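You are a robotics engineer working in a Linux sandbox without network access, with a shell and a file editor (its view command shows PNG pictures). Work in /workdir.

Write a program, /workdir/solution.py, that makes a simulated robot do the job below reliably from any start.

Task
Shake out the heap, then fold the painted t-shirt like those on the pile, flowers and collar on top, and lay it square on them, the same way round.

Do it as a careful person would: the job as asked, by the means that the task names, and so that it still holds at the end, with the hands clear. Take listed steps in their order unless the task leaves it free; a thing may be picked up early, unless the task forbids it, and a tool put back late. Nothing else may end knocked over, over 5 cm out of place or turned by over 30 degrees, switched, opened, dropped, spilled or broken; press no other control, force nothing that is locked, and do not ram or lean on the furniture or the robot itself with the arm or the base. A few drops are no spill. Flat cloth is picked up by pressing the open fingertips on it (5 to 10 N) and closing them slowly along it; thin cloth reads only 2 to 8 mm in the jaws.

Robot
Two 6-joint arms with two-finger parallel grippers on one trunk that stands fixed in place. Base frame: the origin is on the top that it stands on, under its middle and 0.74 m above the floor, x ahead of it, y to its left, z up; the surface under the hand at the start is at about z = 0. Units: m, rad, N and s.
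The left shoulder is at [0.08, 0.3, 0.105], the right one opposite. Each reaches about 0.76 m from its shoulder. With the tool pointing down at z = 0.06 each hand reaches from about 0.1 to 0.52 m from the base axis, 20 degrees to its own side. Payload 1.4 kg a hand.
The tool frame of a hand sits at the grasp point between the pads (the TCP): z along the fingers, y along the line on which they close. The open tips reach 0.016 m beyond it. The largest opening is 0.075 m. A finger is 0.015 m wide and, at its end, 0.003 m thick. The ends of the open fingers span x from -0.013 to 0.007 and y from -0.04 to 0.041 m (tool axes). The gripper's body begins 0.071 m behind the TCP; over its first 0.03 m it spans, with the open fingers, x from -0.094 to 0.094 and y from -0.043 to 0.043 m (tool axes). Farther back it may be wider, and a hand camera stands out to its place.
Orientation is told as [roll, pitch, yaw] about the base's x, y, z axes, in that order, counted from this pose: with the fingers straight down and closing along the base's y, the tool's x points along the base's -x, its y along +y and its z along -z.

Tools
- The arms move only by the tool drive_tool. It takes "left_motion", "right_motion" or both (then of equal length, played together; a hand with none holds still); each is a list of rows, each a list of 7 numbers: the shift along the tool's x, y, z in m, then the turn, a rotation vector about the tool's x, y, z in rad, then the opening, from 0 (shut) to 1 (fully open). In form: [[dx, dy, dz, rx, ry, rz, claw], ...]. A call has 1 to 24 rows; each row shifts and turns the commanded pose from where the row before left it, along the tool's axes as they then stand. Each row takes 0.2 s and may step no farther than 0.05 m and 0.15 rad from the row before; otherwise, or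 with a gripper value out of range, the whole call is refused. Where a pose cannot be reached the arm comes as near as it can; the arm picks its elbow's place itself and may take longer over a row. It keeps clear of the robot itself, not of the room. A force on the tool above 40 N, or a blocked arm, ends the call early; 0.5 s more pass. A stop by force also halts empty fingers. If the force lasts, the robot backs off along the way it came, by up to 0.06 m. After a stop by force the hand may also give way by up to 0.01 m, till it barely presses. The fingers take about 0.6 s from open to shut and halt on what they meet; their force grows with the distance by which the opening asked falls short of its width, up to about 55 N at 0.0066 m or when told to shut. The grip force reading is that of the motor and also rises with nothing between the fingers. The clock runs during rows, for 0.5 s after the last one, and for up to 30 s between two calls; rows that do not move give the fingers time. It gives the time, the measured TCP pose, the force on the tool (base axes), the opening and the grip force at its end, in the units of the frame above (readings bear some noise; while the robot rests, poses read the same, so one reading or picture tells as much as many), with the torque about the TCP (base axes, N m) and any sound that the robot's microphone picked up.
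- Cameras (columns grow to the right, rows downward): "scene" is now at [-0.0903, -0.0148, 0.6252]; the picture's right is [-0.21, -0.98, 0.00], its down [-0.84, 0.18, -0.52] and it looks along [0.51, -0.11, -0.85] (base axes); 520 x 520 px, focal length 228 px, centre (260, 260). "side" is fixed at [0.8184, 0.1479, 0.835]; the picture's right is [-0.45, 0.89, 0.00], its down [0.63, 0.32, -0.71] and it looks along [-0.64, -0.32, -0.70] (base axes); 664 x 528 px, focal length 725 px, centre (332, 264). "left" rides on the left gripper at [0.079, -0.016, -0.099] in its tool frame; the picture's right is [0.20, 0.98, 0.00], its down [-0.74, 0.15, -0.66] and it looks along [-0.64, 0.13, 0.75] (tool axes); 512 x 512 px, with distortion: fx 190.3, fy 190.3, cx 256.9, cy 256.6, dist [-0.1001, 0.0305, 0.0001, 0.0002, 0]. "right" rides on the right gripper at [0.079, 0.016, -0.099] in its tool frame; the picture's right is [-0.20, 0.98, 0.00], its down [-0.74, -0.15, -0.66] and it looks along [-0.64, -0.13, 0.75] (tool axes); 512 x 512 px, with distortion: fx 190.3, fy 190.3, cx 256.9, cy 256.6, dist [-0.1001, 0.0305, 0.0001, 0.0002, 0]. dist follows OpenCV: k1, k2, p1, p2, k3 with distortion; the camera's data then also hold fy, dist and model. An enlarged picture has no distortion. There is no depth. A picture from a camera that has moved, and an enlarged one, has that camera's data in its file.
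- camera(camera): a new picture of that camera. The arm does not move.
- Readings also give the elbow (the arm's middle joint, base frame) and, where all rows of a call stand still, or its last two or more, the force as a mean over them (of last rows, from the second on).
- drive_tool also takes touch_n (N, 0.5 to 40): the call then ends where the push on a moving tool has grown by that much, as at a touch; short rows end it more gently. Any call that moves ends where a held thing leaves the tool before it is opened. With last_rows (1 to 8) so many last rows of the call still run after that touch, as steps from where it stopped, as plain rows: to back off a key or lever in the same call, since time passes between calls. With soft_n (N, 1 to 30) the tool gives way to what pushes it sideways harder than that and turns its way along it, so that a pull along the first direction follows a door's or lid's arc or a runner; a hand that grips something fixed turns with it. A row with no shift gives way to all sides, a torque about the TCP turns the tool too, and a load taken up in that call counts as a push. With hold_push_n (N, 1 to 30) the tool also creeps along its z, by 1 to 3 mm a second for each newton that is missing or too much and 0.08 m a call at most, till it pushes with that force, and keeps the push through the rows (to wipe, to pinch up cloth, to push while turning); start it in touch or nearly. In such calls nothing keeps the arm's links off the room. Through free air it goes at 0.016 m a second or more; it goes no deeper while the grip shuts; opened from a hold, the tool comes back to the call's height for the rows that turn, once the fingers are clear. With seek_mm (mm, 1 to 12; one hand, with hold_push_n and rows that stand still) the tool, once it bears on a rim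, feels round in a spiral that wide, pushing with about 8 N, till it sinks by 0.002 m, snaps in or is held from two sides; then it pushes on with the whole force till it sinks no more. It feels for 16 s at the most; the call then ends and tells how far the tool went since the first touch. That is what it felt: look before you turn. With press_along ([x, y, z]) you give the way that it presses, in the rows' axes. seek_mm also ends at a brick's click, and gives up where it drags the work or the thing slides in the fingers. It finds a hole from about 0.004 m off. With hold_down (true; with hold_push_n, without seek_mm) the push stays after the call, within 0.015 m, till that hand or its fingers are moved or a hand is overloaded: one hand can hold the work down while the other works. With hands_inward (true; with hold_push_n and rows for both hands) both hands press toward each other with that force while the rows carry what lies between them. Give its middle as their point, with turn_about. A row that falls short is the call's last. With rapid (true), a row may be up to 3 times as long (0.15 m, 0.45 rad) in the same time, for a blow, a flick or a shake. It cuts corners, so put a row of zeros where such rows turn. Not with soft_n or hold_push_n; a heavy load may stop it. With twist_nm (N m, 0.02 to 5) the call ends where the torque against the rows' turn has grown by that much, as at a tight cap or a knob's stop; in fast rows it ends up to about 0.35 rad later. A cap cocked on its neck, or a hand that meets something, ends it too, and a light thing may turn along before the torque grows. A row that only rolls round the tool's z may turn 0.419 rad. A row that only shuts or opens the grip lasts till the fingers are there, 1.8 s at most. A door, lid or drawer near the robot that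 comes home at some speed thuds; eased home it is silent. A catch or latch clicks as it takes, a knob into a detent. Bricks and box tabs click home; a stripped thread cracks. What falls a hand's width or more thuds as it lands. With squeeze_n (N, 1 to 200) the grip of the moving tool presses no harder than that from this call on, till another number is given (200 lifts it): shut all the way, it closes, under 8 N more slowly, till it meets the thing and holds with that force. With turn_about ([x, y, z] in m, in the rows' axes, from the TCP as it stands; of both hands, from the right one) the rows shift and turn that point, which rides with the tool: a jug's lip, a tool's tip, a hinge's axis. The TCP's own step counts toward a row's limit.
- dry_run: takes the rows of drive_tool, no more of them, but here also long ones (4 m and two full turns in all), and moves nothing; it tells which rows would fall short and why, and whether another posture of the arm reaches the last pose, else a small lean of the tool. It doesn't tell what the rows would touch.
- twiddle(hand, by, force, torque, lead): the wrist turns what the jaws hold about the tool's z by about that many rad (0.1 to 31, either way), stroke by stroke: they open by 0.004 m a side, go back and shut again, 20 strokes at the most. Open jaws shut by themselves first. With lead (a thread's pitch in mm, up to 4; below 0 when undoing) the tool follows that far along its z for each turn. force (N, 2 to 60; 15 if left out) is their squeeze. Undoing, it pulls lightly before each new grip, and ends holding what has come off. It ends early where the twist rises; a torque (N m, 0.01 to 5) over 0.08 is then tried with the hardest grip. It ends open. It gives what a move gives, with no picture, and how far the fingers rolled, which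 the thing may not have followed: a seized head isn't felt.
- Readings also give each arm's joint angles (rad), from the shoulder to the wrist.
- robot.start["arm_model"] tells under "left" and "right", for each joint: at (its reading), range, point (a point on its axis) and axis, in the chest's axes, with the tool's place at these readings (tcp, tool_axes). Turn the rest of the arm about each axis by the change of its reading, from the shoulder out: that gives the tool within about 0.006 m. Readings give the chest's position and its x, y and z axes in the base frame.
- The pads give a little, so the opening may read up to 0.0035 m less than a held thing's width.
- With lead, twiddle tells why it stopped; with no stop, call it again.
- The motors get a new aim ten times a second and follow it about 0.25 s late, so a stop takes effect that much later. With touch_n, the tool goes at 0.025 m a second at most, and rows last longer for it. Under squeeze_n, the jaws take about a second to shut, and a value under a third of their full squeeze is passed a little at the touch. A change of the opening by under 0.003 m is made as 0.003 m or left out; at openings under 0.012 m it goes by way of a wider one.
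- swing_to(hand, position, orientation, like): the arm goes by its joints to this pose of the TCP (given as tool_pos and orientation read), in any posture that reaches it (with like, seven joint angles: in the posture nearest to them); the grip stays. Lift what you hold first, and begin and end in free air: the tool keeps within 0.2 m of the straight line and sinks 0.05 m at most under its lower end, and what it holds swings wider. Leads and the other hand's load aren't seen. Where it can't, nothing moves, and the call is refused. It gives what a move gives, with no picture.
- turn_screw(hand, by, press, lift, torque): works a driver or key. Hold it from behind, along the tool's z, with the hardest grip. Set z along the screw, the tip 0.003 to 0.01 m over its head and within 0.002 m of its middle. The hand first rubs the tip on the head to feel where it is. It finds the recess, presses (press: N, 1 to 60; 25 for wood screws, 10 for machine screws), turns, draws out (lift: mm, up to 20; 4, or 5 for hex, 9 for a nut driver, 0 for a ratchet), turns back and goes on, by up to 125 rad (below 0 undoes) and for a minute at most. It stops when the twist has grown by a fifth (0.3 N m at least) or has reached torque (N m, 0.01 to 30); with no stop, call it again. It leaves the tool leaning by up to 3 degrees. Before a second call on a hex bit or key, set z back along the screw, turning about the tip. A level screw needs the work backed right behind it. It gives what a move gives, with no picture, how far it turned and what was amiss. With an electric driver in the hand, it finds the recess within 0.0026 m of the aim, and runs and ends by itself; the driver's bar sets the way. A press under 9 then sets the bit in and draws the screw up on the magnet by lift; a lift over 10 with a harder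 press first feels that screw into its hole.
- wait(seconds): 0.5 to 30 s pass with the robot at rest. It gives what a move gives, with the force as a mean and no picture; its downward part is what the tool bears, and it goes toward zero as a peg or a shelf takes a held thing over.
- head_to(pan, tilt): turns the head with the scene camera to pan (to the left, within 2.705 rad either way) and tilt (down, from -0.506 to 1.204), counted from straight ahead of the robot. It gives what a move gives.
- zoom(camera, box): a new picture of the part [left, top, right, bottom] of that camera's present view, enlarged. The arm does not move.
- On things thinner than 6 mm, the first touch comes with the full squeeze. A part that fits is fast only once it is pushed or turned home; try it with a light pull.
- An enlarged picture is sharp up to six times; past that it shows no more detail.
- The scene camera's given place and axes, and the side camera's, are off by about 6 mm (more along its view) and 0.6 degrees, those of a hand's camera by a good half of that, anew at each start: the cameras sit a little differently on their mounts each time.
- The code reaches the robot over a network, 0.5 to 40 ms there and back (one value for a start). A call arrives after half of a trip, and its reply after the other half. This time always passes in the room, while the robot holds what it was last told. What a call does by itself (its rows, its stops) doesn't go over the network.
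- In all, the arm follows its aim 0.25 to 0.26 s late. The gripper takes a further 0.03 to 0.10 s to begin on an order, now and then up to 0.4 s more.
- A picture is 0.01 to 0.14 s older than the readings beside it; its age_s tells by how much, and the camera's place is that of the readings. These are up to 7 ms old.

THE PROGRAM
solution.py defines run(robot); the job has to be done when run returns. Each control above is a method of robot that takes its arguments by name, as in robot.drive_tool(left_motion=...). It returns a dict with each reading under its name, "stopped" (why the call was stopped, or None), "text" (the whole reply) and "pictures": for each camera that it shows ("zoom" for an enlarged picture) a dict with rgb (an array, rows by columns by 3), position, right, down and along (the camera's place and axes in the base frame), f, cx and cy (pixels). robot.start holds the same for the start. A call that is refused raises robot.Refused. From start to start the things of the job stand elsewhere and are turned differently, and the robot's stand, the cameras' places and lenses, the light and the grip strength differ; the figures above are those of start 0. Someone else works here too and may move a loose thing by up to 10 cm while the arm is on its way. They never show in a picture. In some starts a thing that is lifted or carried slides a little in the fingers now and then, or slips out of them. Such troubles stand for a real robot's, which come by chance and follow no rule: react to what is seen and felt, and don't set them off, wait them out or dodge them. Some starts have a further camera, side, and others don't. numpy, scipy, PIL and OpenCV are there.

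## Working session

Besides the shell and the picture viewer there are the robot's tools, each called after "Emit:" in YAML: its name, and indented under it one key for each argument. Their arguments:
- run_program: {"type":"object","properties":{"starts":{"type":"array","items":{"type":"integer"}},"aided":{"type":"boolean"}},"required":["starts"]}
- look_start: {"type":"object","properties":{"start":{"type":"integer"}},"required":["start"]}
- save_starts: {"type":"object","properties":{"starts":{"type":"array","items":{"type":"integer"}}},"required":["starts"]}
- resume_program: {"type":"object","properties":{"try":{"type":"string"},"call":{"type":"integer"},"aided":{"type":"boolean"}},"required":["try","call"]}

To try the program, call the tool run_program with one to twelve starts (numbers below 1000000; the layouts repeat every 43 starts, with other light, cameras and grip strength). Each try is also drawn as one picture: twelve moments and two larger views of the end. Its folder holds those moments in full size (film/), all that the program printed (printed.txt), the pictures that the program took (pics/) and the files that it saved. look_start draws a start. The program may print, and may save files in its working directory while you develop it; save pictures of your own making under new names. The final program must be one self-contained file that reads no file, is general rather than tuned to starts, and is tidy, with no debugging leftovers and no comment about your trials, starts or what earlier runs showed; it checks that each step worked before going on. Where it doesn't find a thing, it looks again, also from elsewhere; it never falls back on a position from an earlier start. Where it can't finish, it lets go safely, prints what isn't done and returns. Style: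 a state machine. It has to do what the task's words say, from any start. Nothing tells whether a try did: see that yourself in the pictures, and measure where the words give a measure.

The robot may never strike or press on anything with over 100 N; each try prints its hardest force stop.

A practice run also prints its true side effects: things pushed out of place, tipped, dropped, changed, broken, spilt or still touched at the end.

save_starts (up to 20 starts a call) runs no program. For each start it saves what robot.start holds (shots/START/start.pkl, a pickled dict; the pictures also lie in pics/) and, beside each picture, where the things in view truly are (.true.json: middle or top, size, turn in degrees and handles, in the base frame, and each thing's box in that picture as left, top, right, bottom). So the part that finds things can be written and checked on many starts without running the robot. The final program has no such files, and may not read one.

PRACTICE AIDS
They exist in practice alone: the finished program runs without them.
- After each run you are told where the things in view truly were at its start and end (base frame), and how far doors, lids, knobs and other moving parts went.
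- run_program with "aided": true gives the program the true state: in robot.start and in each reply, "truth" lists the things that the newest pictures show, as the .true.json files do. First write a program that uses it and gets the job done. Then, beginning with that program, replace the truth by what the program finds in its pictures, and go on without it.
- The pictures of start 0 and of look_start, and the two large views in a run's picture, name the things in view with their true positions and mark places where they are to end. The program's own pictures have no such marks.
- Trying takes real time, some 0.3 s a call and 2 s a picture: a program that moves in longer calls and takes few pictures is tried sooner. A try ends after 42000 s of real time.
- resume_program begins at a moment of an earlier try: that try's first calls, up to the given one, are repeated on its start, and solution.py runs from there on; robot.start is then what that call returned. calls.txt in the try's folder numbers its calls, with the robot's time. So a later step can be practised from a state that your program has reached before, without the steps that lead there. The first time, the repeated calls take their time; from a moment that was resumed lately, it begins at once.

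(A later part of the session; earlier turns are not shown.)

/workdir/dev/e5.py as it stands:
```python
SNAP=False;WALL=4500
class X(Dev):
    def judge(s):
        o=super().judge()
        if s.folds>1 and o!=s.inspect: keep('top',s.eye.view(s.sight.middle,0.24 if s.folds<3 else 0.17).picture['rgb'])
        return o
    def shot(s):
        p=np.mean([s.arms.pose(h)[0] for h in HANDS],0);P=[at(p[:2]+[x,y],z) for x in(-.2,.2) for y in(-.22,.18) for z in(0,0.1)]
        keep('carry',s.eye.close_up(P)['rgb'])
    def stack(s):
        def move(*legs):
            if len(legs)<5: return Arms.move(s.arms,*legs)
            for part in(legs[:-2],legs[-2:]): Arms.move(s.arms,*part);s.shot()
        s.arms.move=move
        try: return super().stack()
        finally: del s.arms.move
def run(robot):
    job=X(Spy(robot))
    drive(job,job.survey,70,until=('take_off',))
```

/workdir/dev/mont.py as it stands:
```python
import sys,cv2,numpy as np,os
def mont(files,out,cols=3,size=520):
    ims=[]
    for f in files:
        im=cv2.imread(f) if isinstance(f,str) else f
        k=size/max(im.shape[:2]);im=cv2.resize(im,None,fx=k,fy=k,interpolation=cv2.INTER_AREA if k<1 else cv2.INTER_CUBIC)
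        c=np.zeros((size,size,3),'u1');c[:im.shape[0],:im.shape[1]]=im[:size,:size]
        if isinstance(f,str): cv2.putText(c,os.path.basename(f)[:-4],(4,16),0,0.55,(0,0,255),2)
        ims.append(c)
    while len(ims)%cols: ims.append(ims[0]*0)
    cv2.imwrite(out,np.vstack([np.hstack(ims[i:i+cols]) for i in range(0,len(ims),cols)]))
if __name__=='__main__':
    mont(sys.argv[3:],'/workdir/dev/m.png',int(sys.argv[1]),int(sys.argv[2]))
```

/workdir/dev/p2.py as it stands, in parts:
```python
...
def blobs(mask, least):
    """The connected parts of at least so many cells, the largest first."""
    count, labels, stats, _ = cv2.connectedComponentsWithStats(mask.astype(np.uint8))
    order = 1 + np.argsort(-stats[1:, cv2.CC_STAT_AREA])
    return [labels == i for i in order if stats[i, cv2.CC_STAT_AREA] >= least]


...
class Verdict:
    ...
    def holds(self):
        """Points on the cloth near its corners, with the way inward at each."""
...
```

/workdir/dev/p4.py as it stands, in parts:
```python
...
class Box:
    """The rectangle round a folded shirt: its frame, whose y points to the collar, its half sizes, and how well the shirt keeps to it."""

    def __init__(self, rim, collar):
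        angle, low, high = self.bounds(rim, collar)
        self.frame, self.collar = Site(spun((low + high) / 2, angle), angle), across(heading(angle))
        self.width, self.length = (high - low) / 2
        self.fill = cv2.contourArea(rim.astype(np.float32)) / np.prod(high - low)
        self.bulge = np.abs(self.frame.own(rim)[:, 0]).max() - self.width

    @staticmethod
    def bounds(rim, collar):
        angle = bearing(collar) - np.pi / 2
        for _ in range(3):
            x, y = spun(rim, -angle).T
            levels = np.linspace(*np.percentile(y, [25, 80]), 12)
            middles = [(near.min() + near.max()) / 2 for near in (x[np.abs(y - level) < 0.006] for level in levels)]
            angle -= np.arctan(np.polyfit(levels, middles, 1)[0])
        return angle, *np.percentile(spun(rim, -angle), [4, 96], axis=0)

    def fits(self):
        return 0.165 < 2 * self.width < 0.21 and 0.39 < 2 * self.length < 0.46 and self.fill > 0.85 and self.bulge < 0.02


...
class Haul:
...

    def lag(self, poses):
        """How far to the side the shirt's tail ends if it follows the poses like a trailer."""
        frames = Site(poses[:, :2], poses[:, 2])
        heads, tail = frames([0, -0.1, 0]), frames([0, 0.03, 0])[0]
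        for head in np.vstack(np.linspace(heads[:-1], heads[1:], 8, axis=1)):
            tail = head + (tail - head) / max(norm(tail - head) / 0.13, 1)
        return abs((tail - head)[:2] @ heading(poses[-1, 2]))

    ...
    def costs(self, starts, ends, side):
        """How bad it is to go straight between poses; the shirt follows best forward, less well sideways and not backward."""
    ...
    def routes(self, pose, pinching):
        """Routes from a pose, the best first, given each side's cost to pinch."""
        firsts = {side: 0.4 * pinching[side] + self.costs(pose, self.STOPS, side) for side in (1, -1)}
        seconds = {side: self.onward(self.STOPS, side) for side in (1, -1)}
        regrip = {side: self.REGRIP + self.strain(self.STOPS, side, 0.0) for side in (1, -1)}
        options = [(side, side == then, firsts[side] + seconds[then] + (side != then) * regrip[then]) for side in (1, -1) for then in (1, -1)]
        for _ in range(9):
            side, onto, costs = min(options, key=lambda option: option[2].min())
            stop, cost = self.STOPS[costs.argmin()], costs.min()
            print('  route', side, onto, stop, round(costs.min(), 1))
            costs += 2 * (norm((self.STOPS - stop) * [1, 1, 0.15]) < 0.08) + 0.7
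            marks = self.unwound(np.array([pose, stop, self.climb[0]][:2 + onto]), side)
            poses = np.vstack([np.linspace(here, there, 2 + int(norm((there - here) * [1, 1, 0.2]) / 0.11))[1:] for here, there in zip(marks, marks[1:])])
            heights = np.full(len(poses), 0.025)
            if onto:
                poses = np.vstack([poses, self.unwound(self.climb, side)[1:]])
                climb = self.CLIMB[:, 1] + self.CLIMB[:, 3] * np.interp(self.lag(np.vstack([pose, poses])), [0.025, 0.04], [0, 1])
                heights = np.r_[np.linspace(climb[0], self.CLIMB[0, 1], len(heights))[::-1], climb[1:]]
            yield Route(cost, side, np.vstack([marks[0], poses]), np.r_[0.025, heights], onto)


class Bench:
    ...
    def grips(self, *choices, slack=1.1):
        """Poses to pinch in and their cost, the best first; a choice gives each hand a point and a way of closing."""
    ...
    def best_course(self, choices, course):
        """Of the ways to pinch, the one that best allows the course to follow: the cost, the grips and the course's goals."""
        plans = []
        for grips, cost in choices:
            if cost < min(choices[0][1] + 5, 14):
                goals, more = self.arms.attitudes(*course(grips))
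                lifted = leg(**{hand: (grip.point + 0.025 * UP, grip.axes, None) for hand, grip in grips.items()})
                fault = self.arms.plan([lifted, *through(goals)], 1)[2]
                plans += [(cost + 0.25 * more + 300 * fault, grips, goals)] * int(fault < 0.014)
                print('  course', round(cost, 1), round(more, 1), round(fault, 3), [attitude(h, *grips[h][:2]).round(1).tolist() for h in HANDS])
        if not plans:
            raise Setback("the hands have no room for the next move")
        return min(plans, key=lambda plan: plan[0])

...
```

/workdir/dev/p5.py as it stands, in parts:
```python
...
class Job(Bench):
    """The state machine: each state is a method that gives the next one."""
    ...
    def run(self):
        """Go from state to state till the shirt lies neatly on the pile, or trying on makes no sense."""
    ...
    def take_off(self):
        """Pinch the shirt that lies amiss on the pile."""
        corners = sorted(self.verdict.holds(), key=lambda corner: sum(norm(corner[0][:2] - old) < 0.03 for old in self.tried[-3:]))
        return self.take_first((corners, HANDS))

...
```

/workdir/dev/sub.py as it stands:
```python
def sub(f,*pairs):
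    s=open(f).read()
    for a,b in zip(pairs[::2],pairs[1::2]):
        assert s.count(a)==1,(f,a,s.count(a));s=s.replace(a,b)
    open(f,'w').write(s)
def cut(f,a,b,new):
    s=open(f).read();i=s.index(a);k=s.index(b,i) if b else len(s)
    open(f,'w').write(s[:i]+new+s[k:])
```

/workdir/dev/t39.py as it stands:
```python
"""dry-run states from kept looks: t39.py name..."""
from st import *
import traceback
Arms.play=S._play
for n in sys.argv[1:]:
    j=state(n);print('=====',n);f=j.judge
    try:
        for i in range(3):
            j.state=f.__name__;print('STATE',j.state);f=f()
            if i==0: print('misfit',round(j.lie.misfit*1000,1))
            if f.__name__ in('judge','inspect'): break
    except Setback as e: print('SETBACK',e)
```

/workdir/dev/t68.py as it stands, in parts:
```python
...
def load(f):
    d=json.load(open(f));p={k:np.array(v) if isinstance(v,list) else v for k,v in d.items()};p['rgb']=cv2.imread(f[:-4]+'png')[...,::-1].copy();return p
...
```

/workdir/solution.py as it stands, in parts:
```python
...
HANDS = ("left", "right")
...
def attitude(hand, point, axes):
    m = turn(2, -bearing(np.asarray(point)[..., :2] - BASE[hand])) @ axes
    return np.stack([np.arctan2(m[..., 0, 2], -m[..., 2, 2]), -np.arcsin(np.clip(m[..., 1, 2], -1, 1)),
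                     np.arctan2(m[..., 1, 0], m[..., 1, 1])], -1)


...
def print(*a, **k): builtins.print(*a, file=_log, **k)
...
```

```bash
cd /workdir/dev; sed -n 74,168p p3.py; cat fake.py | head -60; python3 -m pyflakes --version; awk 'length>150' p?.py | wc -l; awk '{ if (length>m) m=length } END {print m}' p?.py
```

```text
            point, axes = self.aim(hand)
            ways[hand] = [np.r_[point, attitude(hand, point, axes), self.jaw[hand]]]
        wishes, marks = dict(self.wish), [0]
        for _, _, curved, goals in legs:
            ends = {hand: way[-1].copy() for hand, way in ways.items()}
            for hand, (point, wish, jaw) in goals.items():
                end = ends[hand]
                end[:3], end[6] = end[:3] if point is None else point, end[6] if jaw is None else jaw
                if point is not None or wish is not None:
                    wishes[hand] = wishes[hand] if wish is None else wish
                    angles = attitude(hand, end[:3], wishes[hand])
                    if wish is None:
                        angles[2] = end[5] + wrap(angles[2] - end[5])
                    end[3:6] = self.room.lean(hand, end[:3], angles)[0]
            count = 1 + int(max(max(norm((ends[hand] - way[-1])[:3]) / 0.02, norm((ends[hand] - way[-1])[3:6]) / 0.12)
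                                for hand, way in ways.items()))
            for hand, way in ways.items():
                steps = np.linspace(way[-1], ends[hand], count + 1)
                if curved:
                    outward = steps[[0, -1], :2] - BASE[hand]
                    swing, radius = np.linspace(*np.c_[bearing(outward), norm(outward)], count + 1).T
                    steps[:, :2] = BASE[hand] + radius[:, None] * heading(swing)
                way.extend(steps[1:])
            marks.append(marks[-1] + count)
        return {hand: np.array(way) for hand, way in ways.items()}, wishes, marks

    def plan(self, legs, unchecked=0):
        """The poses of each moving hand row by row, the last wishes for axes, and the worst fault on the way."""
        ways, wishes, marks = self.trace(legs)
        moving = [hand for hand in HANDS if any(hand in each[-1] for each in legs)]
        for hand in moving:
            ways[hand][:, 3:6] = self.room.lean_along(hand, ways[hand][:, :3], ways[hand][:, 3:6])
        poses = {hand: (way[:, :3], tool_axes(hand, way[:, :3], way[:, 3:6])) for hand, way in ways.items()}
        faults = [self.room.fault(hand, *poses[hand]) for hand in moving] + [crowding(poses["left"], poses["right"])]
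        shifts = np.max([norm(np.diff(points, axis=0)) for points, _ in poses.values()], 0)
        turns = np.max([Rotation.from_matrix(axes[:-1].swapaxes(1, 2) @ axes[1:]).magnitude() for _, axes in poses.values()], 0)
        grace = (1.3 - np.r_[0, np.cumsum(shifts)] / 0.2).clip(0, 1)
        fault = max((each - each[0] * grace)[marks[unchecked]:].max() for each in faults)
        stations, careful = [], 0.6 * ndimage.minimum_filter1d(apart(poses["left"], poses["right"]), 7)[1:].clip(0.04)
        for (step, count, _, _), first, last in zip(legs, marks, marks[1:]):
            steps = np.minimum(step, careful + 2 * (careful - 0.04).clip(0))
            times = np.maximum(np.maximum(shifts / steps, turns / np.where(steps > 0.05, 0.3, 0.14))[first:last], 1e-6)
            times = np.r_[0, np.cumsum(times)]
            count = max(count, int(np.ceil(times[-1] - 0.03)))
            stations += list(np.interp(np.linspace(0, times[-1], count + 1)[1:], times, np.arange(first, last + 1)))
        rows = {hand: np.array([np.interp(stations, np.arange(len(column)), column) for column in ways[hand].T]).T for hand in moving}
        return ({hand: [(row[:3], tool_axes(hand, row[:3], row[3:6]), row[6]) for row in rows[hand]] for hand in moving},
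                wishes, fault)

    def rows(self, ways, most_shift, most_turn):
        """Relative rows for drive_tool; a step that is too long is cut up."""
        rows = {hand: [] for hand in ways}
        last = {hand: (self.sent[hand][0] - self.sent[hand][1] @ TIP, self.sent[hand][1]) for hand in ways}
        for poses in zip(*ways.values()):
            goals = {hand: (point - axes @ TIP, axes, jaw) for hand, (point, axes, jaw) in zip(ways, poses)}
            parts = int(max(max(norm(goals[hand][0] - last[hand][0]) / most_shift,
                                norm(rotvec(last[hand][1], goals[hand][1])) / most_turn) for hand in ways)) + 1
            for hand, (point, axes, jaw) in goals.items():
                shift, spin = (point - last[hand][0]) / parts, rotvec(last[hand][1], axes) / parts
                frame = last[hand][1]
                for _ in range(parts):
                    rows[hand].append([float(v) for v in (*(frame.T @ shift), *spin, np.clip(jaw / OPENING, 0, 1))])
                    frame = frame @ Rotation.from_rotvec(spin).as_matrix()
                last[hand] = point, axes
        return rows

    def move(self, *legs):
        self.move_best([legs])

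    def press(self, *legs):
        """Play legs whose goals lie beyond what the hands touch."""
        self.play(*self.plan(legs)[:2], False)

    def move_best(self, routes):
        legs, ways, wishes = self.choose(routes)
        self.play(ways, wishes, any(each[0] > 0.05 for each in legs))

    def choose(self, routes):
        """The first clear one of the routes, else the best if it is nearly clear, with its plan."""
        plans = []
        for legs in routes:
            plans.append((legs, *self.plan(legs)))
            if plans[-1][3] < 0.004:
                break
        *best, fault = min(plans, key=lambda plan: plan[3])
        if fault > 0.014:
            raise Setback("the arms have no clear way")
        return best

    def move_true(self, *legs):
        """Play legs with the hands' lag made up for, if there is room for that."""
        self.move_best([self.made_up(legs), legs])

    def play(self, ways, wishes, rapid):
        ways = {hand: [(*self.uncorrected(hand, point, axes), jaw) for point, axes, jaw in way]
"""A kinematic stand-in robot for catching plain programming errors before a real try."""
import pickle,sys,os,numpy as np,cv2
from scipy.spatial.transform import Rotation as Rot
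class Fake:
    class Refused(Exception): pass
    def __init__(s,start,pic=None):
        s.start=pickle.load(open(f'/workdir/shots/{start}/start.pkl','rb'));s.start['truth']=__import__('json').load(open(f'/workdir/shots/{start}/pics/000_scene.true.json'))['things'];s.o=dict(s.start);s.pic=pic or s.start['pictures']['scene'];s.t=0;g=sorted(__import__('glob').glob(f'/workdir/runs/*_start{start}/k002_heap.pkl'));s.pic=pickle.load(open(g[0],'rb'))['pic'] if g else s.pic;s.cmd={}
    def head_to(s,**k): return dict(s.o)
    def wait(s,**k): return dict(s.o)
    def camera(s,**k): return dict(pictures={k['camera']:s.pic},text='')
    def zoom(s,camera,box):
        k=520/(box[2]-box[0]);p=dict(s.pic)
        p['rgb']=cv2.warpAffine(p['rgb'],np.array([[k,0,-box[0]*k],[0,k,-box[1]*k]]),(520,520));p['f']*=k;p['cx']=(p['cx']-box[0])*k;p['cy']=(p['cy']-box[1])*k
        return dict(pictures={'zoom':p},text='')
    def drive_tool(s,**k):
        D=np.diag([-1.,1,-1]);m=3 if k.get('rapid') else 1
        for h in('left','right'):
            if h+'_motion' not in k: continue
            p=np.array(s.cmd.get(h,s.o[h+'_tool_pos']));R=Rot.from_euler('xyz',s.o[h+'_orientation']).as_matrix()@D
            assert 1<=len(k[h+'_motion'])<=24
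            for r in k[h+'_motion']:
                assert np.linalg.norm(r[:3])<=0.05*m and np.linalg.norm(r[3:6])<=0.15*m,r
                p=p+R@r[:3];R=R@Rot.from_rotvec(r[3:6]).as_matrix()
            
            s.cmd[h]=p.copy();p[2]=max(p[2],0.016);s.o[h+'_tool_pos']=p.round(4).tolist();s.o[h+'_orientation']=Rot.from_matrix(R@D).as_euler('xyz').tolist();s.o[h+'_grip_width']=round(max(0.003,r[6]*0.075),4)
            n=len(k[h+'_motion'])
        s.t+=0.5+0.2*n;s.o['clock']=round(s.t,1)
        return dict(s.o)
if __name__=='__main__':
    st=int(sys.argv[1]);d=f'/tmp/fake_start{st}';os.makedirs(d,exist_ok=True);os.chdir(d)
    for f in os.listdir(d): os.remove(f)
    sys.path.insert(0,'/workdir');import solution
    solution.run(Fake(st))
8
162
python3.13: No module named pyflakes
```

```bash
cd /workdir/dev; cp p4.py old_p4f.txt; cp p5.py old_p5f.txt; python3 - <<'E'
from sub import *
sub('p4.py','''            print('  route', side, onto, stop, round(costs.min(), 1))
''','','''                print('  course', round(cost, 1), round(more, 1), round(fault, 3), [attitude(h, *grips[h][:2]).round(1).tolist() for h in HANDS])
''','')
E
cat > final.sh <<'E'
#!/bin/bash
cd /workdir/dev; (cat p[0-9].py; printf '\n\ndef run(robot):\n    Job(robot).run()\n') > ../solution.py; python3 -m py_compile ../solution.py && echo clean build
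E
chmod +x final.sh; ./final.sh; python3 - <<'E'
import ast,re
s=open('/workdir/solution.py').read();t=ast.parse(s)
names=set()
for n in ast.walk(t):
    if isinstance(n,(ast.FunctionDef,ast.ClassDef)): names.add(n.name)
    if isinstance(n,ast.Name) and isinstance(n.ctx,ast.Store): names.add(n.id)
    if isinstance(n,ast.Attribute) and isinstance(n.ctx,ast.Store): names.add(n.attr)
    if isinstance(n,ast.alias): names.add(n.asname or n.name)
print([n for n in names if len(re.findall(r'\b'+n+r'\b',s))<2])
for f in ast.walk(t):
    if isinstance(f,ast.FunctionDef):
        st={n.id for n in ast.walk(f) if isinstance(n,ast.Name) and isinstance(n.ctx,ast.Store)}|{a.arg for a in f.args.args};ld={n.id for n in ast.walk(f) if isinstance(n,ast.Name) and isinstance(n.ctx,ast.Load)}
        if st-ld-{'_'}: print(f.name,st-ld-{'_'})
E
grep -n 'print(' ../solution.py; for r in 088_start23 089_start0 089_start19 089_start14 089_start21 088_start9; do echo == $r; grep -E 'STATE take_off|^LOOK judge|SETBACK' ../runs/$r/log.txt | cut -c1-70 | grep -B1 -A2 take_off; done
```

```text
clean build
['__call__']
blobs {'count'}
lag {'self'}
1620:                print(f"{state.__name__}: {trouble}")
1627:            print("Not done:", self.undone)
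== 088_start23
LOOK judge 1.1 area 0.054 pile [ 0.534 -0.18 ] 130
STATE take_off call 116 t 129.0 wall 1027
LOOK judge 7.2 area 0.067 pile [ 0.534 -0.18 ] 130
LOOK judge 5.4 area 0.089 pile [ 0.534 -0.18 ] 130
LOOK judge 2.1 area 0.064 pile [ 0.534 -0.18 ] 130
STATE take_off call 185 t 243.7 wall 2531
LOOK judge 10.7 area 0.066 pile [ 0.534 -0.18 ] 130
LOOK judge 10.9 area 0.064 pile [ 0.534 -0.18 ] 130
== 089_start0
LOOK judge  area 0.045 pile [ 0.593 -0.31 ] 146
STATE take_off call 189 t 304.8 wall 2942
LOOK judge 6.0 area 0.077 pile [ 0.601 -0.305] 148
LOOK judge 13.1 area 0.059 pile [ 0.601 -0.305] 148
== 089_start19
LOOK judge  area 0.04 pile [ 0.527 -0.269] 148
STATE take_off call 195 t 336.3 wall 3237
LOOK judge 3.6 area 0.09 pile [ 0.546 -0.281] 159
LOOK judge 2.1 area 0.094 pile [ 0.546 -0.281] 159
== 089_start14
LOOK judge  area 0.041 pile [0.571 0.144] 189
STATE take_off call 227 t 406.7 wall 4369
SETBACK a hand holds no cloth
LOOK judge  area 0.007 pile [0.571 0.144] 189
== 089_start21
LOOK judge  area 0.037 pile [0.625 0.218] 184
STATE take_off call 265 t 492.9 wall 4429
SETBACK the shirt's tail is out of reach
LOOK judge  area 0.048 pile [0.626 0.22 ] 184
== 088_start9
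LOOK judge  area 0.046 pile [0.5   0.231] 168
STATE take_off call 161 t 257.5 wall 2336
LOOK judge 5.2 area 0.082 pile [0.5   0.231] 168
SETBACK a hand fell short
```

```bash
cd /workdir/dev; cat > t77.py <<'E'
import sys,glob,pickle,numpy as np
for r in sys.argv[1:]:
    last=None;print('==',r)
    for f in sorted(glob.glob(r+'/k*.pkl')):
        d=pickle.load(open(f,'rb'))
        if not isinstance(d,dict) or not d.get('truth'): continue
        P=sorted([x for x in d['truth'] if x['name'].startswith('folded')],key=lambda x:-x['centre'][2])
        v=[(*np.round(np.array(x['centre'][:2])*1000).astype(int).tolist(),round(x['yaw'])) for x in P]
        if v!=last: print('  ',f.split('/')[-1],v)
        last=v
E
python3 t77.py ../runs/088_start{23,9} ../runs/089_start{0,19,14,21} ../runs/097_start{2,4,8,24,17,29} ../runs/098_start{0,32}; grep -A14 'STATE take_off' ../runs/089_start19/log.txt ../runs/089_start0/log.txt -h | cut -c1-170
```

```text
== ../runs/088_start23
   k001_judge.pkl [(534, -173, 129), (533, -181, 127)]
== ../runs/088_start9
   k001_judge.pkl [(496, 227, 166), (500, 221, 164)]
   k010_inspect.pkl [(496, 228, 166), (500, 221, 164)]
   k012_shake_out.pkl [(496, 227, 166), (500, 221, 164)]
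== ../runs/089_start0
   k001_judge.pkl [(589, -306, 146), (591, -314, 143)]
   k012_inspect.pkl [(596, -301, 147), (594, -313, 144)]
== ../runs/089_start19
   k001_judge.pkl [(511, -262, 145), (513, -270, 142)]
   k011_judge.pkl [(516, -268, 146), (515, -272, 142)]
   k013_inspect.pkl [(536, -283, 158), (531, -280, 150)]
   k015_shake_out.pkl [(535, -283, 158), (531, -280, 150)]
== ../runs/089_start14
   k001_judge.pkl [(561, 135, -172), (568, 130, -174)]
== ../runs/089_start21
   k001_judge.pkl [(616, 210, -176), (622, 205, -179)]
   k018_inspect.pkl [(617, 212, -176), (623, 207, -178)]
== ../runs/097_start2
   k001_judge.pkl [(542, 139, 162), (546, 131, 159)]
== ../runs/097_start4
   k001_judge.pkl [(537, 200, -168), (544, 196, -170)]
== ../runs/097_start8
   k001_judge.pkl [(560, 184, -155), (568, 182, -158)]
== ../runs/097_start24
   k001_judge.pkl [(544, 156, -167), (551, 152, -170)]
   k013_inspect.pkl [(544, 157, -167), (551, 152, -170)]
== ../runs/097_start17
   k001_judge.pkl [(489, -306, 133), (491, -315, 131)]
   k013_inspect.pkl [(489, -305, 133), (491, -315, 131)]
== ../runs/097_start29
   k001_judge.pkl [(549, 177, 161), (553, 170, 158)]
== ../runs/098_start0
   k001_judge.pkl [(589, -306, 146), (591, -314, 143)]
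   k014_inspect.pkl [(590, -306, 146), (592, -314, 143)]
== ../runs/098_start32
   k001_judge.pkl [(612, -220, 126), (611, -229, 123)]
STATE take_off call 195 t 336.3 wall 3237
SITE ['left'] [ 0.3   -0.015] -80.0 0.01 cpu 0.04
SITE ['right'] [0.255 0.045] 120.0 0.03 cpu 0.05
PINCH {'right': (array([ 0.492, -0.334]), array([ 0.11, -0.18, -1.02]))}
  [196 drive_tool wall 2 dt 2.6 t 338.9] R [0.4883, -0.3374, 0.1189] F[2.5, -0.9, 0.5] w 0.0384
  [lag [ 0.  2. -2.] tip [ 0.492 -0.336  0.103] 0
  [197 drive_tool wall 18 dt 1.8 t 340.7] R [0.4887, -0.3345, 0.0587] F[3.7, -1.2, 9.7] w 0.0384
  [lag [ -8.   2. -19.] tip [ 0.492 -0.333  0.043] 0
  [198 drive_tool wall 41 dt 2.3 t 343.0] R [0.4942, -0.3383, 0.0586] F[0.5, -0.1, 7.2] w 0.0034
  [lag [-15.   6. -21.] tip [ 0.498 -0.337  0.043] 0
  [199 drive_tool wall 17 dt 1.1 t 344.1] R [0.4892, -0.3364, 0.0848] F[-2.4, -0.8, -1.8] w 0.0034
  [lag [-0.  3.  2.] tip [ 0.492 -0.335  0.069] 0
STATE shake_out call 199 t 344.1 wall 3314
  [200 drive_tool wall 38 dt 3.0 t 347.1] R [0.2128, 0.0956, 0.5219] F[0.6, 0.3, 3.4] w 0.0034
  [lag [-1.  5.  9.] tip [0.216 0.109 0.521] 0
--
STATE take_off call 189 t 304.8 wall 2942
SITE ['left'] [ 0.3   -0.015] -80.0 0.01 cpu 0.04
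SITE ['right'] [0.285 0.015] 120.0 0.01 cpu 0.05
PINCH {'right': (array([ 0.532, -0.36 ]), array([ 0.21, -0.24, -0.83]))}
  [190 drive_tool wall 2 dt 2.8 t 307.6] R [0.5308, -0.3603, 0.1193] F[-5.2, 1.4, -2.1] w 0.0406
  [lag [ 1.  2. -2.] tip [ 0.531 -0.362  0.103] 0
  [191 drive_tool wall 22 dt 2.4 t 310.0] R [0.5306, -0.3597, 0.0627] F[-4.2, 0.4, 8.5] w 0.0374
  [lag [-10.   4. -27.] tip [ 0.531 -0.361  0.046] 0
  [192 drive_tool wall 34 dt 2.4 t 312.4] R [0.5248, -0.3541, 0.0615] F[-0.9, -0.3, 8.6] w 0.0026
  [lag [ -5.  -2. -28.] tip [ 0.524 -0.355  0.045] 0
  [193 drive_tool wall 14 dt 1.1 t 313.5] R [0.5306, -0.3566, 0.0853] F[3.3, -0.8, 0.9] w 0.0022
  [lag [ 2. -0.  2.] tip [ 0.53  -0.358  0.069] 0
STATE shake_out call 193 t 313.5 wall 3015
  [194 drive_tool wall 26 dt 2.7 t 316.2] R [0.2377, 0.0707, 0.5282] F[1.5, 2.0, 5.5] w 0.0022
  [lag [-2.  3.  7.] tip [0.247 0.082 0.523] 0
```

```bash
cd /workdir/dev; python3 - <<'E'
from sub import *
sub('p4.py','''    def lag(self, poses):''','''    @staticmethod
    def lag(poses):''')
sub('p2.py','''    count, labels, stats, _ =''','''    _, labels, stats, _ =''')
sub('p5.py','''        corners = sorted(self.verdict.holds(),''','''        print("Beginning again:", self.undone)
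        corners = sorted(self.verdict.holds(),''')
E
./mk.sh e3.py e5.py; python3 t39.py 098_start7/k007_judge 098_start18/k010_judge 2>&1 | grep -v lag | cut -c1-150; ./final.sh; cd /workdir/dev; timeout 400 python3 fake.py 8 2>&1 | tail -20
```

```text
built
===== 098_start7/k007_judge
STATE judge
LOOK judge 10.7 area 0.068 pile [ 0.481 -0.229] 107
misfit 10.7
STATE take_corner
SITE ['left'] [ 0.3   -0.015] -80.0 0.01 cpu 0.07
SITE ['right'] [0.27  0.105] 140.0 0.05 cpu 0.08
PINCH {'left': (array([ 0.215, -0.201]), array([0.41, 0.06, 0.14]))}
STATE shake_out
LOOK shake_out  area 0.068 pile [ 0.481 -0.229] 107
PINCH {'right': (array([ 0.223, -0.212]), array([-0.16,  0.13, -0.69]))}
===== 098_start18/k010_judge
STATE judge
LOOK judge  area 0.036 pile [ 0.604 -0.251] 136
BOX [ 0.295 -0.216] -138.0 [0.171 0.215 0.908 0.017]
misfit 11.1
STATE stack
PINCH {'left': (array([ 0.284, -0.107]), array([ 0.07,  0.3 , -1.62])), 'right': (array([ 0.189, -0.191]), array([-0.2 ,  0.3 , -0.86]))}
clean build
lay_across: the arms have no clear way
lay_across: the arms have no clear way
lay_across: the arms have no clear way
lay_across: the arms have no clear way
lay_across: the arms have no clear way
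lay_across: the arms have no clear way
lay_across: the arms have no clear way
lay_across: the arms have no clear way
lay_across: the arms have no clear way
lay_across: the arms have no clear way
lay_across: the arms have no clear way
lay_across: the arms have no clear way
lay_across: the arms have no clear way
lay_across: the arms have no clear way
lay_across: the arms have no clear way
lay_across: the arms have no clear way
lay_across: the arms have no clear way
lay_across: the arms have no clear way
lay_across: the arms have no clear way
Not done: the shirt is not folded
```

Emit:
run_program:
  starts: [33,34,35,36,37,38,39,40,41,42]
  aided: false

```text
start 33: the program ran to its end; ended at 970 s after 476 calls; force stops 0; side effects: none; picture: runs/099_start33/film.png
truly, at the start (base frame, m): painted t-shirt middle [0.213, 0.12, 0.028], its own corners (two of the hem, then the upper outer ends) [[0.274, 0.142, 0.002], [0.2, 0.197, 0.002], [0.16, 0.201, 0.001], [0.296, 0.079, 0.001]], the middle of its top edge [0.119, 0.08, 0.002], 20% lying open; folded blue t-shirt middle [0.565, 0.163, 0.031], turned -167.0 degrees; folded blue t-shirt middle [0.572, 0.158, 0.01], turned -170.0 degrees
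truly, at the end (base frame, m): painted t-shirt middle [0.573, 0.2, 0.056], its own corners (two of the hem, then the upper outer ends) [[0.641, 0.158, 0.056], [0.587, 0.132, 0.052], [0.557, 0.167, 0.071], [0.643, 0.154, 0.058]], the middle of its top edge [0.595, 0.092, 0.043], 26% lying open; folded blue t-shirt middle [0.588, 0.191, 0.031], turned -165.0 degrees; folded blue t-shirt middle [0.579, 0.167, 0.01], turned -170.0 degrees
spread: a hand holds too little cloth
Beginning again: the shirt is on the pile, but its edges are not on those of the pile, it is not of the pile's size, a part of it sticks out
lay_across: the arms have no clear way
stack: a hand holds too little cloth

start 34: the program ran to its end; ended at 1311 s after 619 calls; force stops 0; side effects: none; picture: runs/099_start34/film.png
truly, at the start (base frame, m): painted t-shirt middle [0.265, -0.014, 0.028], its own corners (two of the hem, then the upper outer ends) [[0.275, 0.051, 0.002], [0.192, 0.012, 0.002], [0.169, -0.021, 0.001], [0.341, 0.04, 0.001]], the middle of its top edge [0.255, -0.115, 0.002], 20% lying open; folded blue t-shirt middle [0.56, -0.178, 0.031], turned 112.0 degrees; folded blue t-shirt middle [0.557, -0.186, 0.01], turned 110.0 degrees
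truly, at the end (base frame, m): painted t-shirt middle [0.56, -0.167, 0.055], its own corners (two of the hem, then the upper outer ends) [[0.537, -0.234, 0.047], [0.509, -0.125, 0.048], [0.499, -0.142, 0.06], [0.52, -0.222, 0.044]], the middle of its top edge [0.44, -0.205, 0.029], 31% lying open; folded blue t-shirt middle [0.559, -0.187, 0.01], turned 110.0 degrees; folded blue t-shirt middle [0.562, -0.179, 0.031], turned 113.0 degrees
Beginning again: the shirt is on the pile, but a part of it sticks out
fold_half: the hands have no room for the next move
stack: a hand holds too little cloth
Beginning again: the shirt is on the pile, but it is not of the pile's size

start 35: the program ran to its end; ended at 519 s after 277 calls; force stops 0; side effects: none; picture: runs/099_start35/film.png
truly, at the start (base frame, m): painted t-shirt middle [0.197, 0.128, 0.028], its own corners (two of the hem, then the upper outer ends) [[0.163, 0.183, 0.002], [0.126, 0.099, 0.002], [0.13, 0.059, 0.001], [0.22, 0.218, 0.001]], the middle of its top edge [0.257, 0.045, 0.002], 20% lying open; folded blue t-shirt middle [0.552, 0.192, 0.031], turned 174.0 degrees; folded blue t-shirt middle [0.558, 0.186, 0.01], turned 171.0 degrees
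truly, at the end (base frame, m): painted t-shirt middle [0.553, 0.202, 0.056], its own corners (two of the hem, then the upper outer ends) [[0.586, 0.157, 0.049], [0.533, 0.164, 0.049], [0.503, 0.15, 0.057], [0.625, 0.139, 0.043]], the middle of its top edge [0.546, 0.074, 0.04], 31% lying open; folded blue t-shirt middle [0.552, 0.192, 0.031], turned 174.0 degrees; folded blue t-shirt middle [0.558, 0.186, 0.01], turned 171.0 degrees; teal painted ornament middle [0.522, -0.405, 0.59], turned 180.0 degrees

start 36: the program ran to its end; ended at 701 s after 349 calls; force stops 0; side effects: none; picture: runs/099_start36/film.png
truly, at the start (base frame, m): painted t-shirt middle [0.189, 0.107, 0.027], its own corners (two of the hem, then the upper outer ends) [[0.184, 0.098, 0.001], [0.231, 0.132, 0.001], [0.264, 0.155, 0.002], [0.114, 0.054, 0.001]], the middle of its top edge [0.296, 0.108, 0.003], 24% lying open; folded blue t-shirt middle [0.502, 0.211, 0.031], turned -169.0 degrees; folded blue t-shirt middle [0.509, 0.207, 0.01], turned -172.0 degrees
truly, at the end (base frame, m): painted t-shirt middle [0.505, 0.212, 0.056], its own corners (two of the hem, then the upper outer ends) [[0.533, 0.181, 0.05], [0.464, 0.15, 0.047], [0.458, 0.154, 0.069], [0.588, 0.125, 0.045]], the middle of its top edge [0.521, 0.093, 0.037], 30% lying open; folded blue t-shirt middle [0.503, 0.21, 0.031], turned -169.0 degrees; folded blue t-shirt middle [0.51, 0.207, 0.01], turned -172.0 degrees
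Beginning again: the shirt is on the pile, but its edges are not on those of the pile, it is not of the pile's size

start 37: the program ran to its end; ended at 2133 s after 761 calls; force stops 0; side effects: none; picture: runs/099_start37/film.png
truly, at the start (base frame, m): painted t-shirt middle [0.194, -0.014, 0.028], its own corners (two of the hem, then the upper outer ends) [[0.202, 0.051, 0.002], [0.12, 0.01, 0.002], [0.098, -0.024, 0.001], [0.268, 0.042, 0.001]], the middle of its top edge [0.188, -0.115, 0.002], 20% lying open; folded blue t-shirt middle [0.471, -0.156, 0.031], turned 120.0 degrees; folded blue t-shirt middle [0.469, -0.164, 0.01], turned 118.0 degrees
truly, at the end (base frame, m): painted t-shirt middle [0.224, -0.038, 0.006], its own corners (two of the hem, then the upper outer ends) [[0.268, -0.322, 0.004], [0.335, -0.026, 0.019], [0.046, 0.166, 0.008], [0.443, -0.051, 0.008]], the middle of its top edge [0.246, 0.118, 0.002], 62% lying open; folded blue t-shirt middle [0.471, -0.156, 0.031], turned 120.0 degrees; folded blue t-shirt middle [0.469, -0.164, 0.01], turned 118.0 degrees
r the next move
spread: the hands have no room for the next move
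spread: the hands have no room for the next move
spread: the hands have no room for the next move
spread: the hands have no room for the next move
spread: the hands have no room for the next move
spread: the hands have no room for the next move
spread: the hands have no room for the next move
spread: the hands have no room for the next move
spread: the hands have no room for the next move
spread: the hands have no room for the next move
spread: the hands have no room for the next move
spread: the hands have no room for the next move
spread: the hands have no room for the next move
spread: the hands have no room for the next move
spread: the hands have no room for the next move
spread: the hands have no room for the next move
spread: the hands have no room for the next move
spread: the hands have no room for the next move
spread: the hands have no room for the next move
spread: the hands have no room for the next move
spread: the hands have no room for the next move
spread: the hands have no room for the next move
spread: the hands have no room for the next move
spread: the hands have no room for the next move
spread: the hands have no room for the next move
spread: the hands have no room for the next move
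spread: the hands have no room for the next move
spread: the hands have no room for the next move
spread: the hands have no room for the next move
spread: the hands have no room for the next move
spread: the hands have no room for the next move
spread: the hands have no room for the next move
spread: the hands have no room for the next move
spread: the hands have no room for the next move
spread: the hands have no room for the next move
spread: the hands have no room for the next move
spread: the hands have no room for the next move
spread: the hands have no room for the next move
spread: the hands have no room for the next move
spread: the hands have no room for the next move
spread: the hands have no room for the next move
spread: the hands have no room for the next move
spread: the hands have no room for the next move
spread: the hands have no room for the next move
spread: the hands have no room for the next move
spread: the hands have no room for the next move
spread: the hands have no room for the next move
spread: the hands have no room for the next move
spread: the hands have no room for the next move
spread: the hands have no room for the next move
Not done: the shirt is not folded

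start 38: the program ran to its end; ended at 999 s after 483 calls; force stops 0; side effects: none; picture: runs/099_start38/film.png
truly, at the start (base frame, m): painted t-shirt middle [0.248, -0.034, 0.027], its own corners (two of the hem, then the upper outer ends) [[0.243, -0.044, 0.001], [0.292, -0.011, 0.001], [0.326, 0.01, 0.002], [0.17, -0.083, 0.001]], the middle of its top edge [0.355, -0.039, 0.003], 25% lying open; folded blue t-shirt middle [0.573, -0.227, 0.031], turned 133.0 degrees; folded blue t-shirt middle [0.573, -0.235, 0.01], turned 130.0 degrees
truly, at the end (base frame, m): painted t-shirt middle [0.576, -0.213, 0.054], its own corners (two of the hem, then the upper outer ends) [[0.596, -0.28, 0.052], [0.558, -0.25, 0.053], [0.497, -0.205, 0.06], [0.547, -0.321, 0.048]], the middle of its top edge [0.452, -0.267, 0.039], 31% lying open; folded blue t-shirt middle [0.573, -0.227, 0.031], turned 133.0 degrees; folded blue t-shirt middle [0.573, -0.235, 0.01], turned 130.0 degrees
stack: a hand holds too little cloth
Beginning again: the shirt is on the pile, but a part of it sticks out
Beginning again: the shirt is on the pile, but a part of it sticks out
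stack: a hand holds too little cloth

start 39: the program ran to its end; ended at 767 s after 364 calls; force stops 0; side effects: none; picture: runs/099_start39/film.png
truly, at the start (base frame, m): painted t-shirt middle [0.201, 0.166, 0.028], its own corners (two of the hem, then the upper outer ends) [[0.192, 0.231, 0.002], [0.124, 0.17, 0.002], [0.111, 0.132, 0.001], [0.258, 0.24, 0.001]], the middle of its top edge [0.221, 0.066, 0.002], 20% lying open; folded blue t-shirt middle [0.394, 0.406, 0.031], turned -141.0 degrees; folded blue t-shirt middle [0.403, 0.405, 0.01], turned -144.0 degrees
truly, at the end (base frame, m): painted t-shirt middle [0.395, 0.42, 0.055], its own corners (two of the hem, then the upper outer ends) [[0.46, 0.413, 0.051], [0.418, 0.356, 0.057], [0.396, 0.363, 0.066], [0.512, 0.41, 0.053]], the middle of its top edge [0.458, 0.312, 0.043], 29% lying open; folded blue t-shirt middle [0.394, 0.406, 0.031], turned -141.0 degrees; folded blue t-shirt middle [0.403, 0.405, 0.01], turned -144.0 degrees
Beginning again: the shirt is on the pile, but a part of it sticks out
fold_half: the arms have no clear way

start 40: the program ran to its end; ended at 634 s after 322 calls; force stops 0; side effects: none; picture: runs/099_start40/film.png
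truly, at the start (base frame, m): painted t-shirt middle [0.216, 0.147, 0.027], its own corners (two of the hem, then the upper outer ends) [[0.226, 0.146, 0.001], [0.177, 0.178, 0.001], [0.144, 0.201, 0.002], [0.292, 0.096, 0.001]], the middle of its top edge [0.177, 0.247, 0.003], 24% lying open; folded blue t-shirt middle [0.408, 0.389, 0.031], turned -126.0 degrees; folded blue t-shirt middle [0.416, 0.391, 0.01], turned -128.0 degrees
truly, at the end (base frame, m): painted t-shirt middle [0.406, 0.392, 0.054], its own corners (two of the hem, then the upper outer ends) [[0.421, 0.375, 0.057], [0.422, 0.334, 0.046], [0.449, 0.347, 0.045], [0.476, 0.389, 0.042]], the middle of its top edge [0.528, 0.348, 0.034], 30% lying open; folded blue t-shirt middle [0.408, 0.389, 0.031], turned -126.0 degrees; folded blue t-shirt middle [0.416, 0.391, 0.01], turned -128.0 degrees
Beginning again: the shirt is on the pile, but a part of it sticks out

start 41: the program ran to its end; ended at 489 s after 261 calls; force stops 0; side effects: none; picture: runs/099_start41/film.png
truly, at the start (base frame, m): painted t-shirt middle [0.361, -0.192, 0.028], its own corners (two of the hem, then the upper outer ends) [[0.317, -0.144, 0.002], [0.296, -0.233, 0.002], [0.308, -0.272, 0.001], [0.367, -0.099, 0.001]], the middle of its top edge [0.435, -0.262, 0.002], 20% lying open; folded blue t-shirt middle [0.658, -0.341, 0.031], turned 142.0 degrees; folded blue t-shirt middle [0.659, -0.349, 0.01], turned 139.0 degrees
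truly, at the end (base frame, m): painted t-shirt middle [0.658, -0.328, 0.055], its own corners (two of the hem, then the upper outer ends) [[0.68, -0.388, 0.046], [0.622, -0.359, 0.049], [0.59, -0.352, 0.06], [0.648, -0.439, 0.043]], the middle of its top edge [0.556, -0.411, 0.033], 30% lying open; folded blue t-shirt middle [0.658, -0.341, 0.031], turned 142.0 degrees; folded blue t-shirt middle [0.659, -0.349, 0.01], turned 139.0 degrees
shake_out: the shirt's tail is out of reach
fold_side: the hands have no room for the next move
fold_side: the hands have no room for the next move
fold_side: the hands have no room for the next move

start 42: the program ran to its end; ended at 804 s after 386 calls; force stops 0; side effects: none; picture: runs/099_start42/film.png
truly, at the start (base frame, m): painted t-shirt middle [0.295, -0.049, 0.028], its own corners (two of the hem, then the upper outer ends) [[0.274, 0.013, 0.002], [0.218, -0.059, 0.002], [0.213, -0.1, 0.001], [0.338, 0.034, 0.001]], the middle of its top edge [0.333, -0.143, 0.002], 20% lying open; folded blue t-shirt middle [0.573, -0.311, 0.031], turned 106.0 degrees; folded blue t-shirt middle [0.57, -0.318, 0.01], turned 103.0 degrees
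truly, at the end (base frame, m): painted t-shirt middle [0.583, -0.307, 0.055], its own corners (two of the hem, then the upper outer ends) [[0.555, -0.351, 0.05], [0.539, -0.293, 0.048], [0.504, -0.267, 0.058], [0.521, -0.411, 0.044]], the middle of its top edge [0.46, -0.336, 0.04], 30% lying open; folded blue t-shirt middle [0.574, -0.311, 0.031], turned 106.0 degrees; folded blue t-shirt middle [0.57, -0.318, 0.01], turned 103.0 degrees
stack: a hand holds too little cloth
Beginning again: the shirt is on the pile, but a part of it sticks out
stack: a hand holds too little cloth
stack: the arms have no clear way
```

```bash
cd /workdir; cp solution.py dev/solution_099.txt; ls runs/099_start33 runs/099_start33/film; ls runs/099_start33/pics | tail -24; for s in 33 34 35 36 37 38 39 40 41 42; do stat -c '%y' runs/099_start$s/printed.txt runs/099_start$s/film.png | tr '\n' ' '; echo $s; done; uniq -c runs/099_start37/printed.txt
```

```text
runs/099_start33:
calls.txt
film
film.png
pics
printed.txt
solution.py

runs/099_start33/film:
00_0s.png
01_39s.png
02_75s.png
03_105s.png
04_175s.png
05_321s.png
06_494s.png
07_630s.png
08_672s.png
09_788s.png
10_964s.png
11_970s.png
473_zoom.json
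473_zoom.png
479_zoom.json
479_zoom.png
488_zoom.json
488_zoom.png
497_zoom.json
497_zoom.png
505_zoom.json
505_zoom.png
517_scene.json
517_scene.png
518_zoom.json
518_zoom.png
520_scene.json
520_scene.png
521_zoom.json
521_zoom.png
523_scene.json
523_scene.png
524_zoom.json
524_zoom.png
526_scene.json
526_scene.png
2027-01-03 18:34:41.934941280 +0000 1970-01-01 00:00:00.000000000 +0000 33
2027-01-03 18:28:36.789612494 +0000 1970-01-01 00:00:00.000000000 +0000 34
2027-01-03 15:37:01.704586085 +0000 1970-01-01 00:00:00.000000000 +0000 35
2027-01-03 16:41:59.789342679 +0000 1970-01-01 00:00:00.000000000 +0000 36
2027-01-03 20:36:06.529935147 +0000 1970-01-01 00:00:00.000000000 +0000 37
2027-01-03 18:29:55.723963967 +0000 1970-01-01 00:00:00.000000000 +0000 38
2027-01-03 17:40:48.849491529 +0000 1970-01-01 00:00:00.000000000 +0000 39
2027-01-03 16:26:43.645304038 +0000 1970-01-01 00:00:00.000000000 +0000 40
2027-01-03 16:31:07.973315187 +0000 1970-01-01 00:00:00.000000000 +0000 41
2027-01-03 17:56:48.341531999 +0000 1970-01-01 00:00:00.000000000 +0000 42
     54 spread: the hands have no room for the next move
      1 Not done: the shirt is not folded
```

View /workdir/runs/099_start33/film.png

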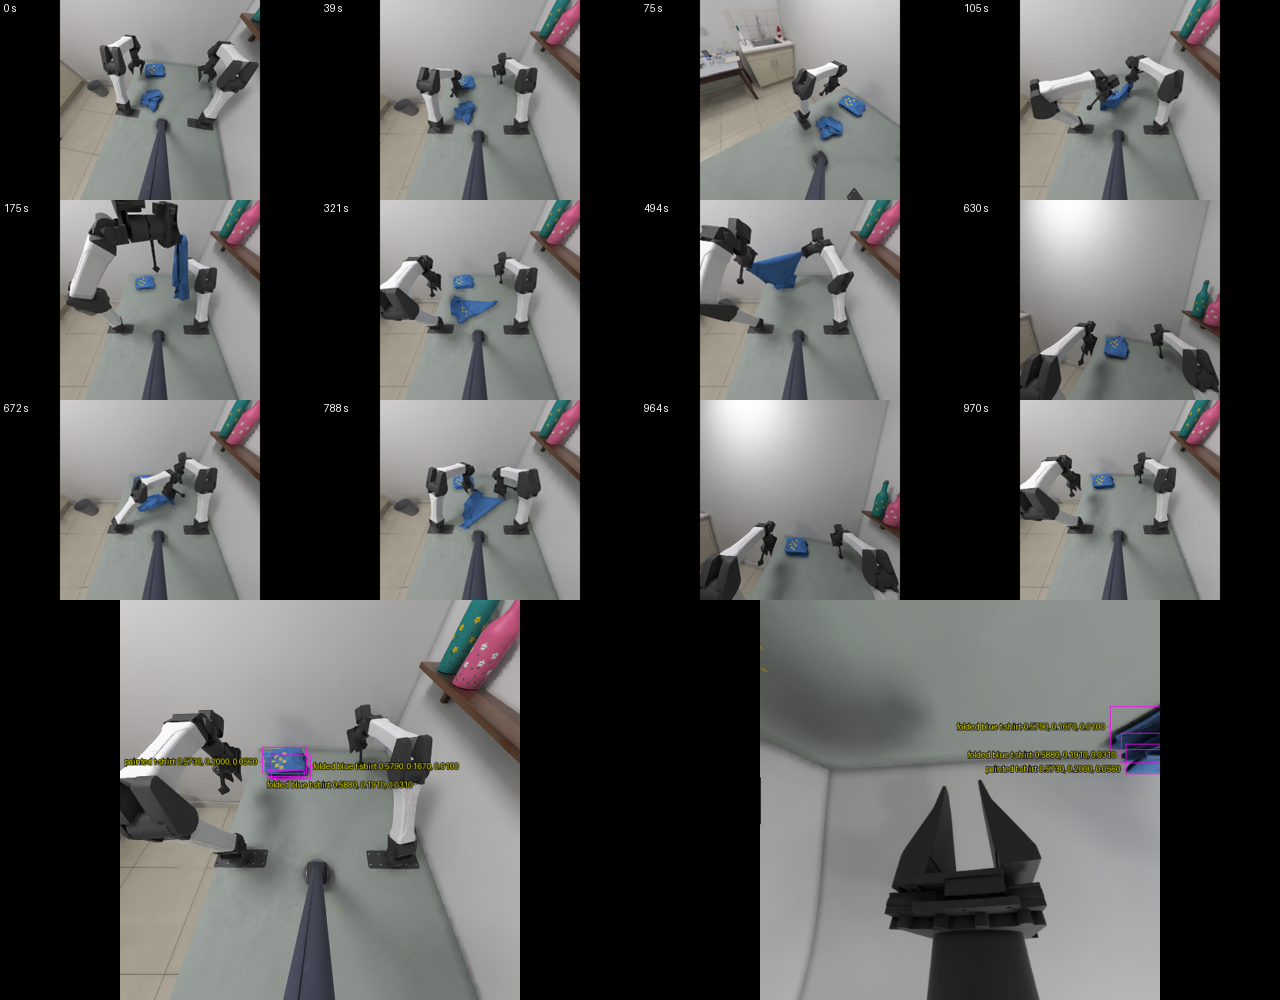

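```bash
cd /workdir/dev; cat ../runs/099_start33/pics/524_zoom.json; cat > ends.py <<'E'
"""last three close-ups of each run"""
import sys,glob,cv2,numpy as np
from mont import mont
ims=[]
for r in sys.argv[1:]:
    for f in sorted(glob.glob(r+'/pics/*_zoom.png'),key=lambda f:int(f.split('/')[-1].split('_')[0]))[-3:]:
        im=cv2.imread(f);h=im.shape[0];im=np.ascontiguousarray(np.clip(im*1.25,0,255).astype('u1'));cv2.putText(im,r.split('start')[1],(5,22),0,0.8,(0,0,255),2);ims.append(im)
mont(ims,'m.png',6,330)
E
python3 ends.py ../runs/099_start{33,34,35,36,38,39,40,41,42}
```

```text
{"position": [-0.1183, 0.0673, 0.6344], "right": [0.8503, -0.5262, 0.0], "down": [-0.4124, -0.6664, -0.6212], "along": [0.3269, 0.5282, -0.7837], "f": 963.0, "cx": -388.3, "cy": 222.4, "age_s": 0.048}
```

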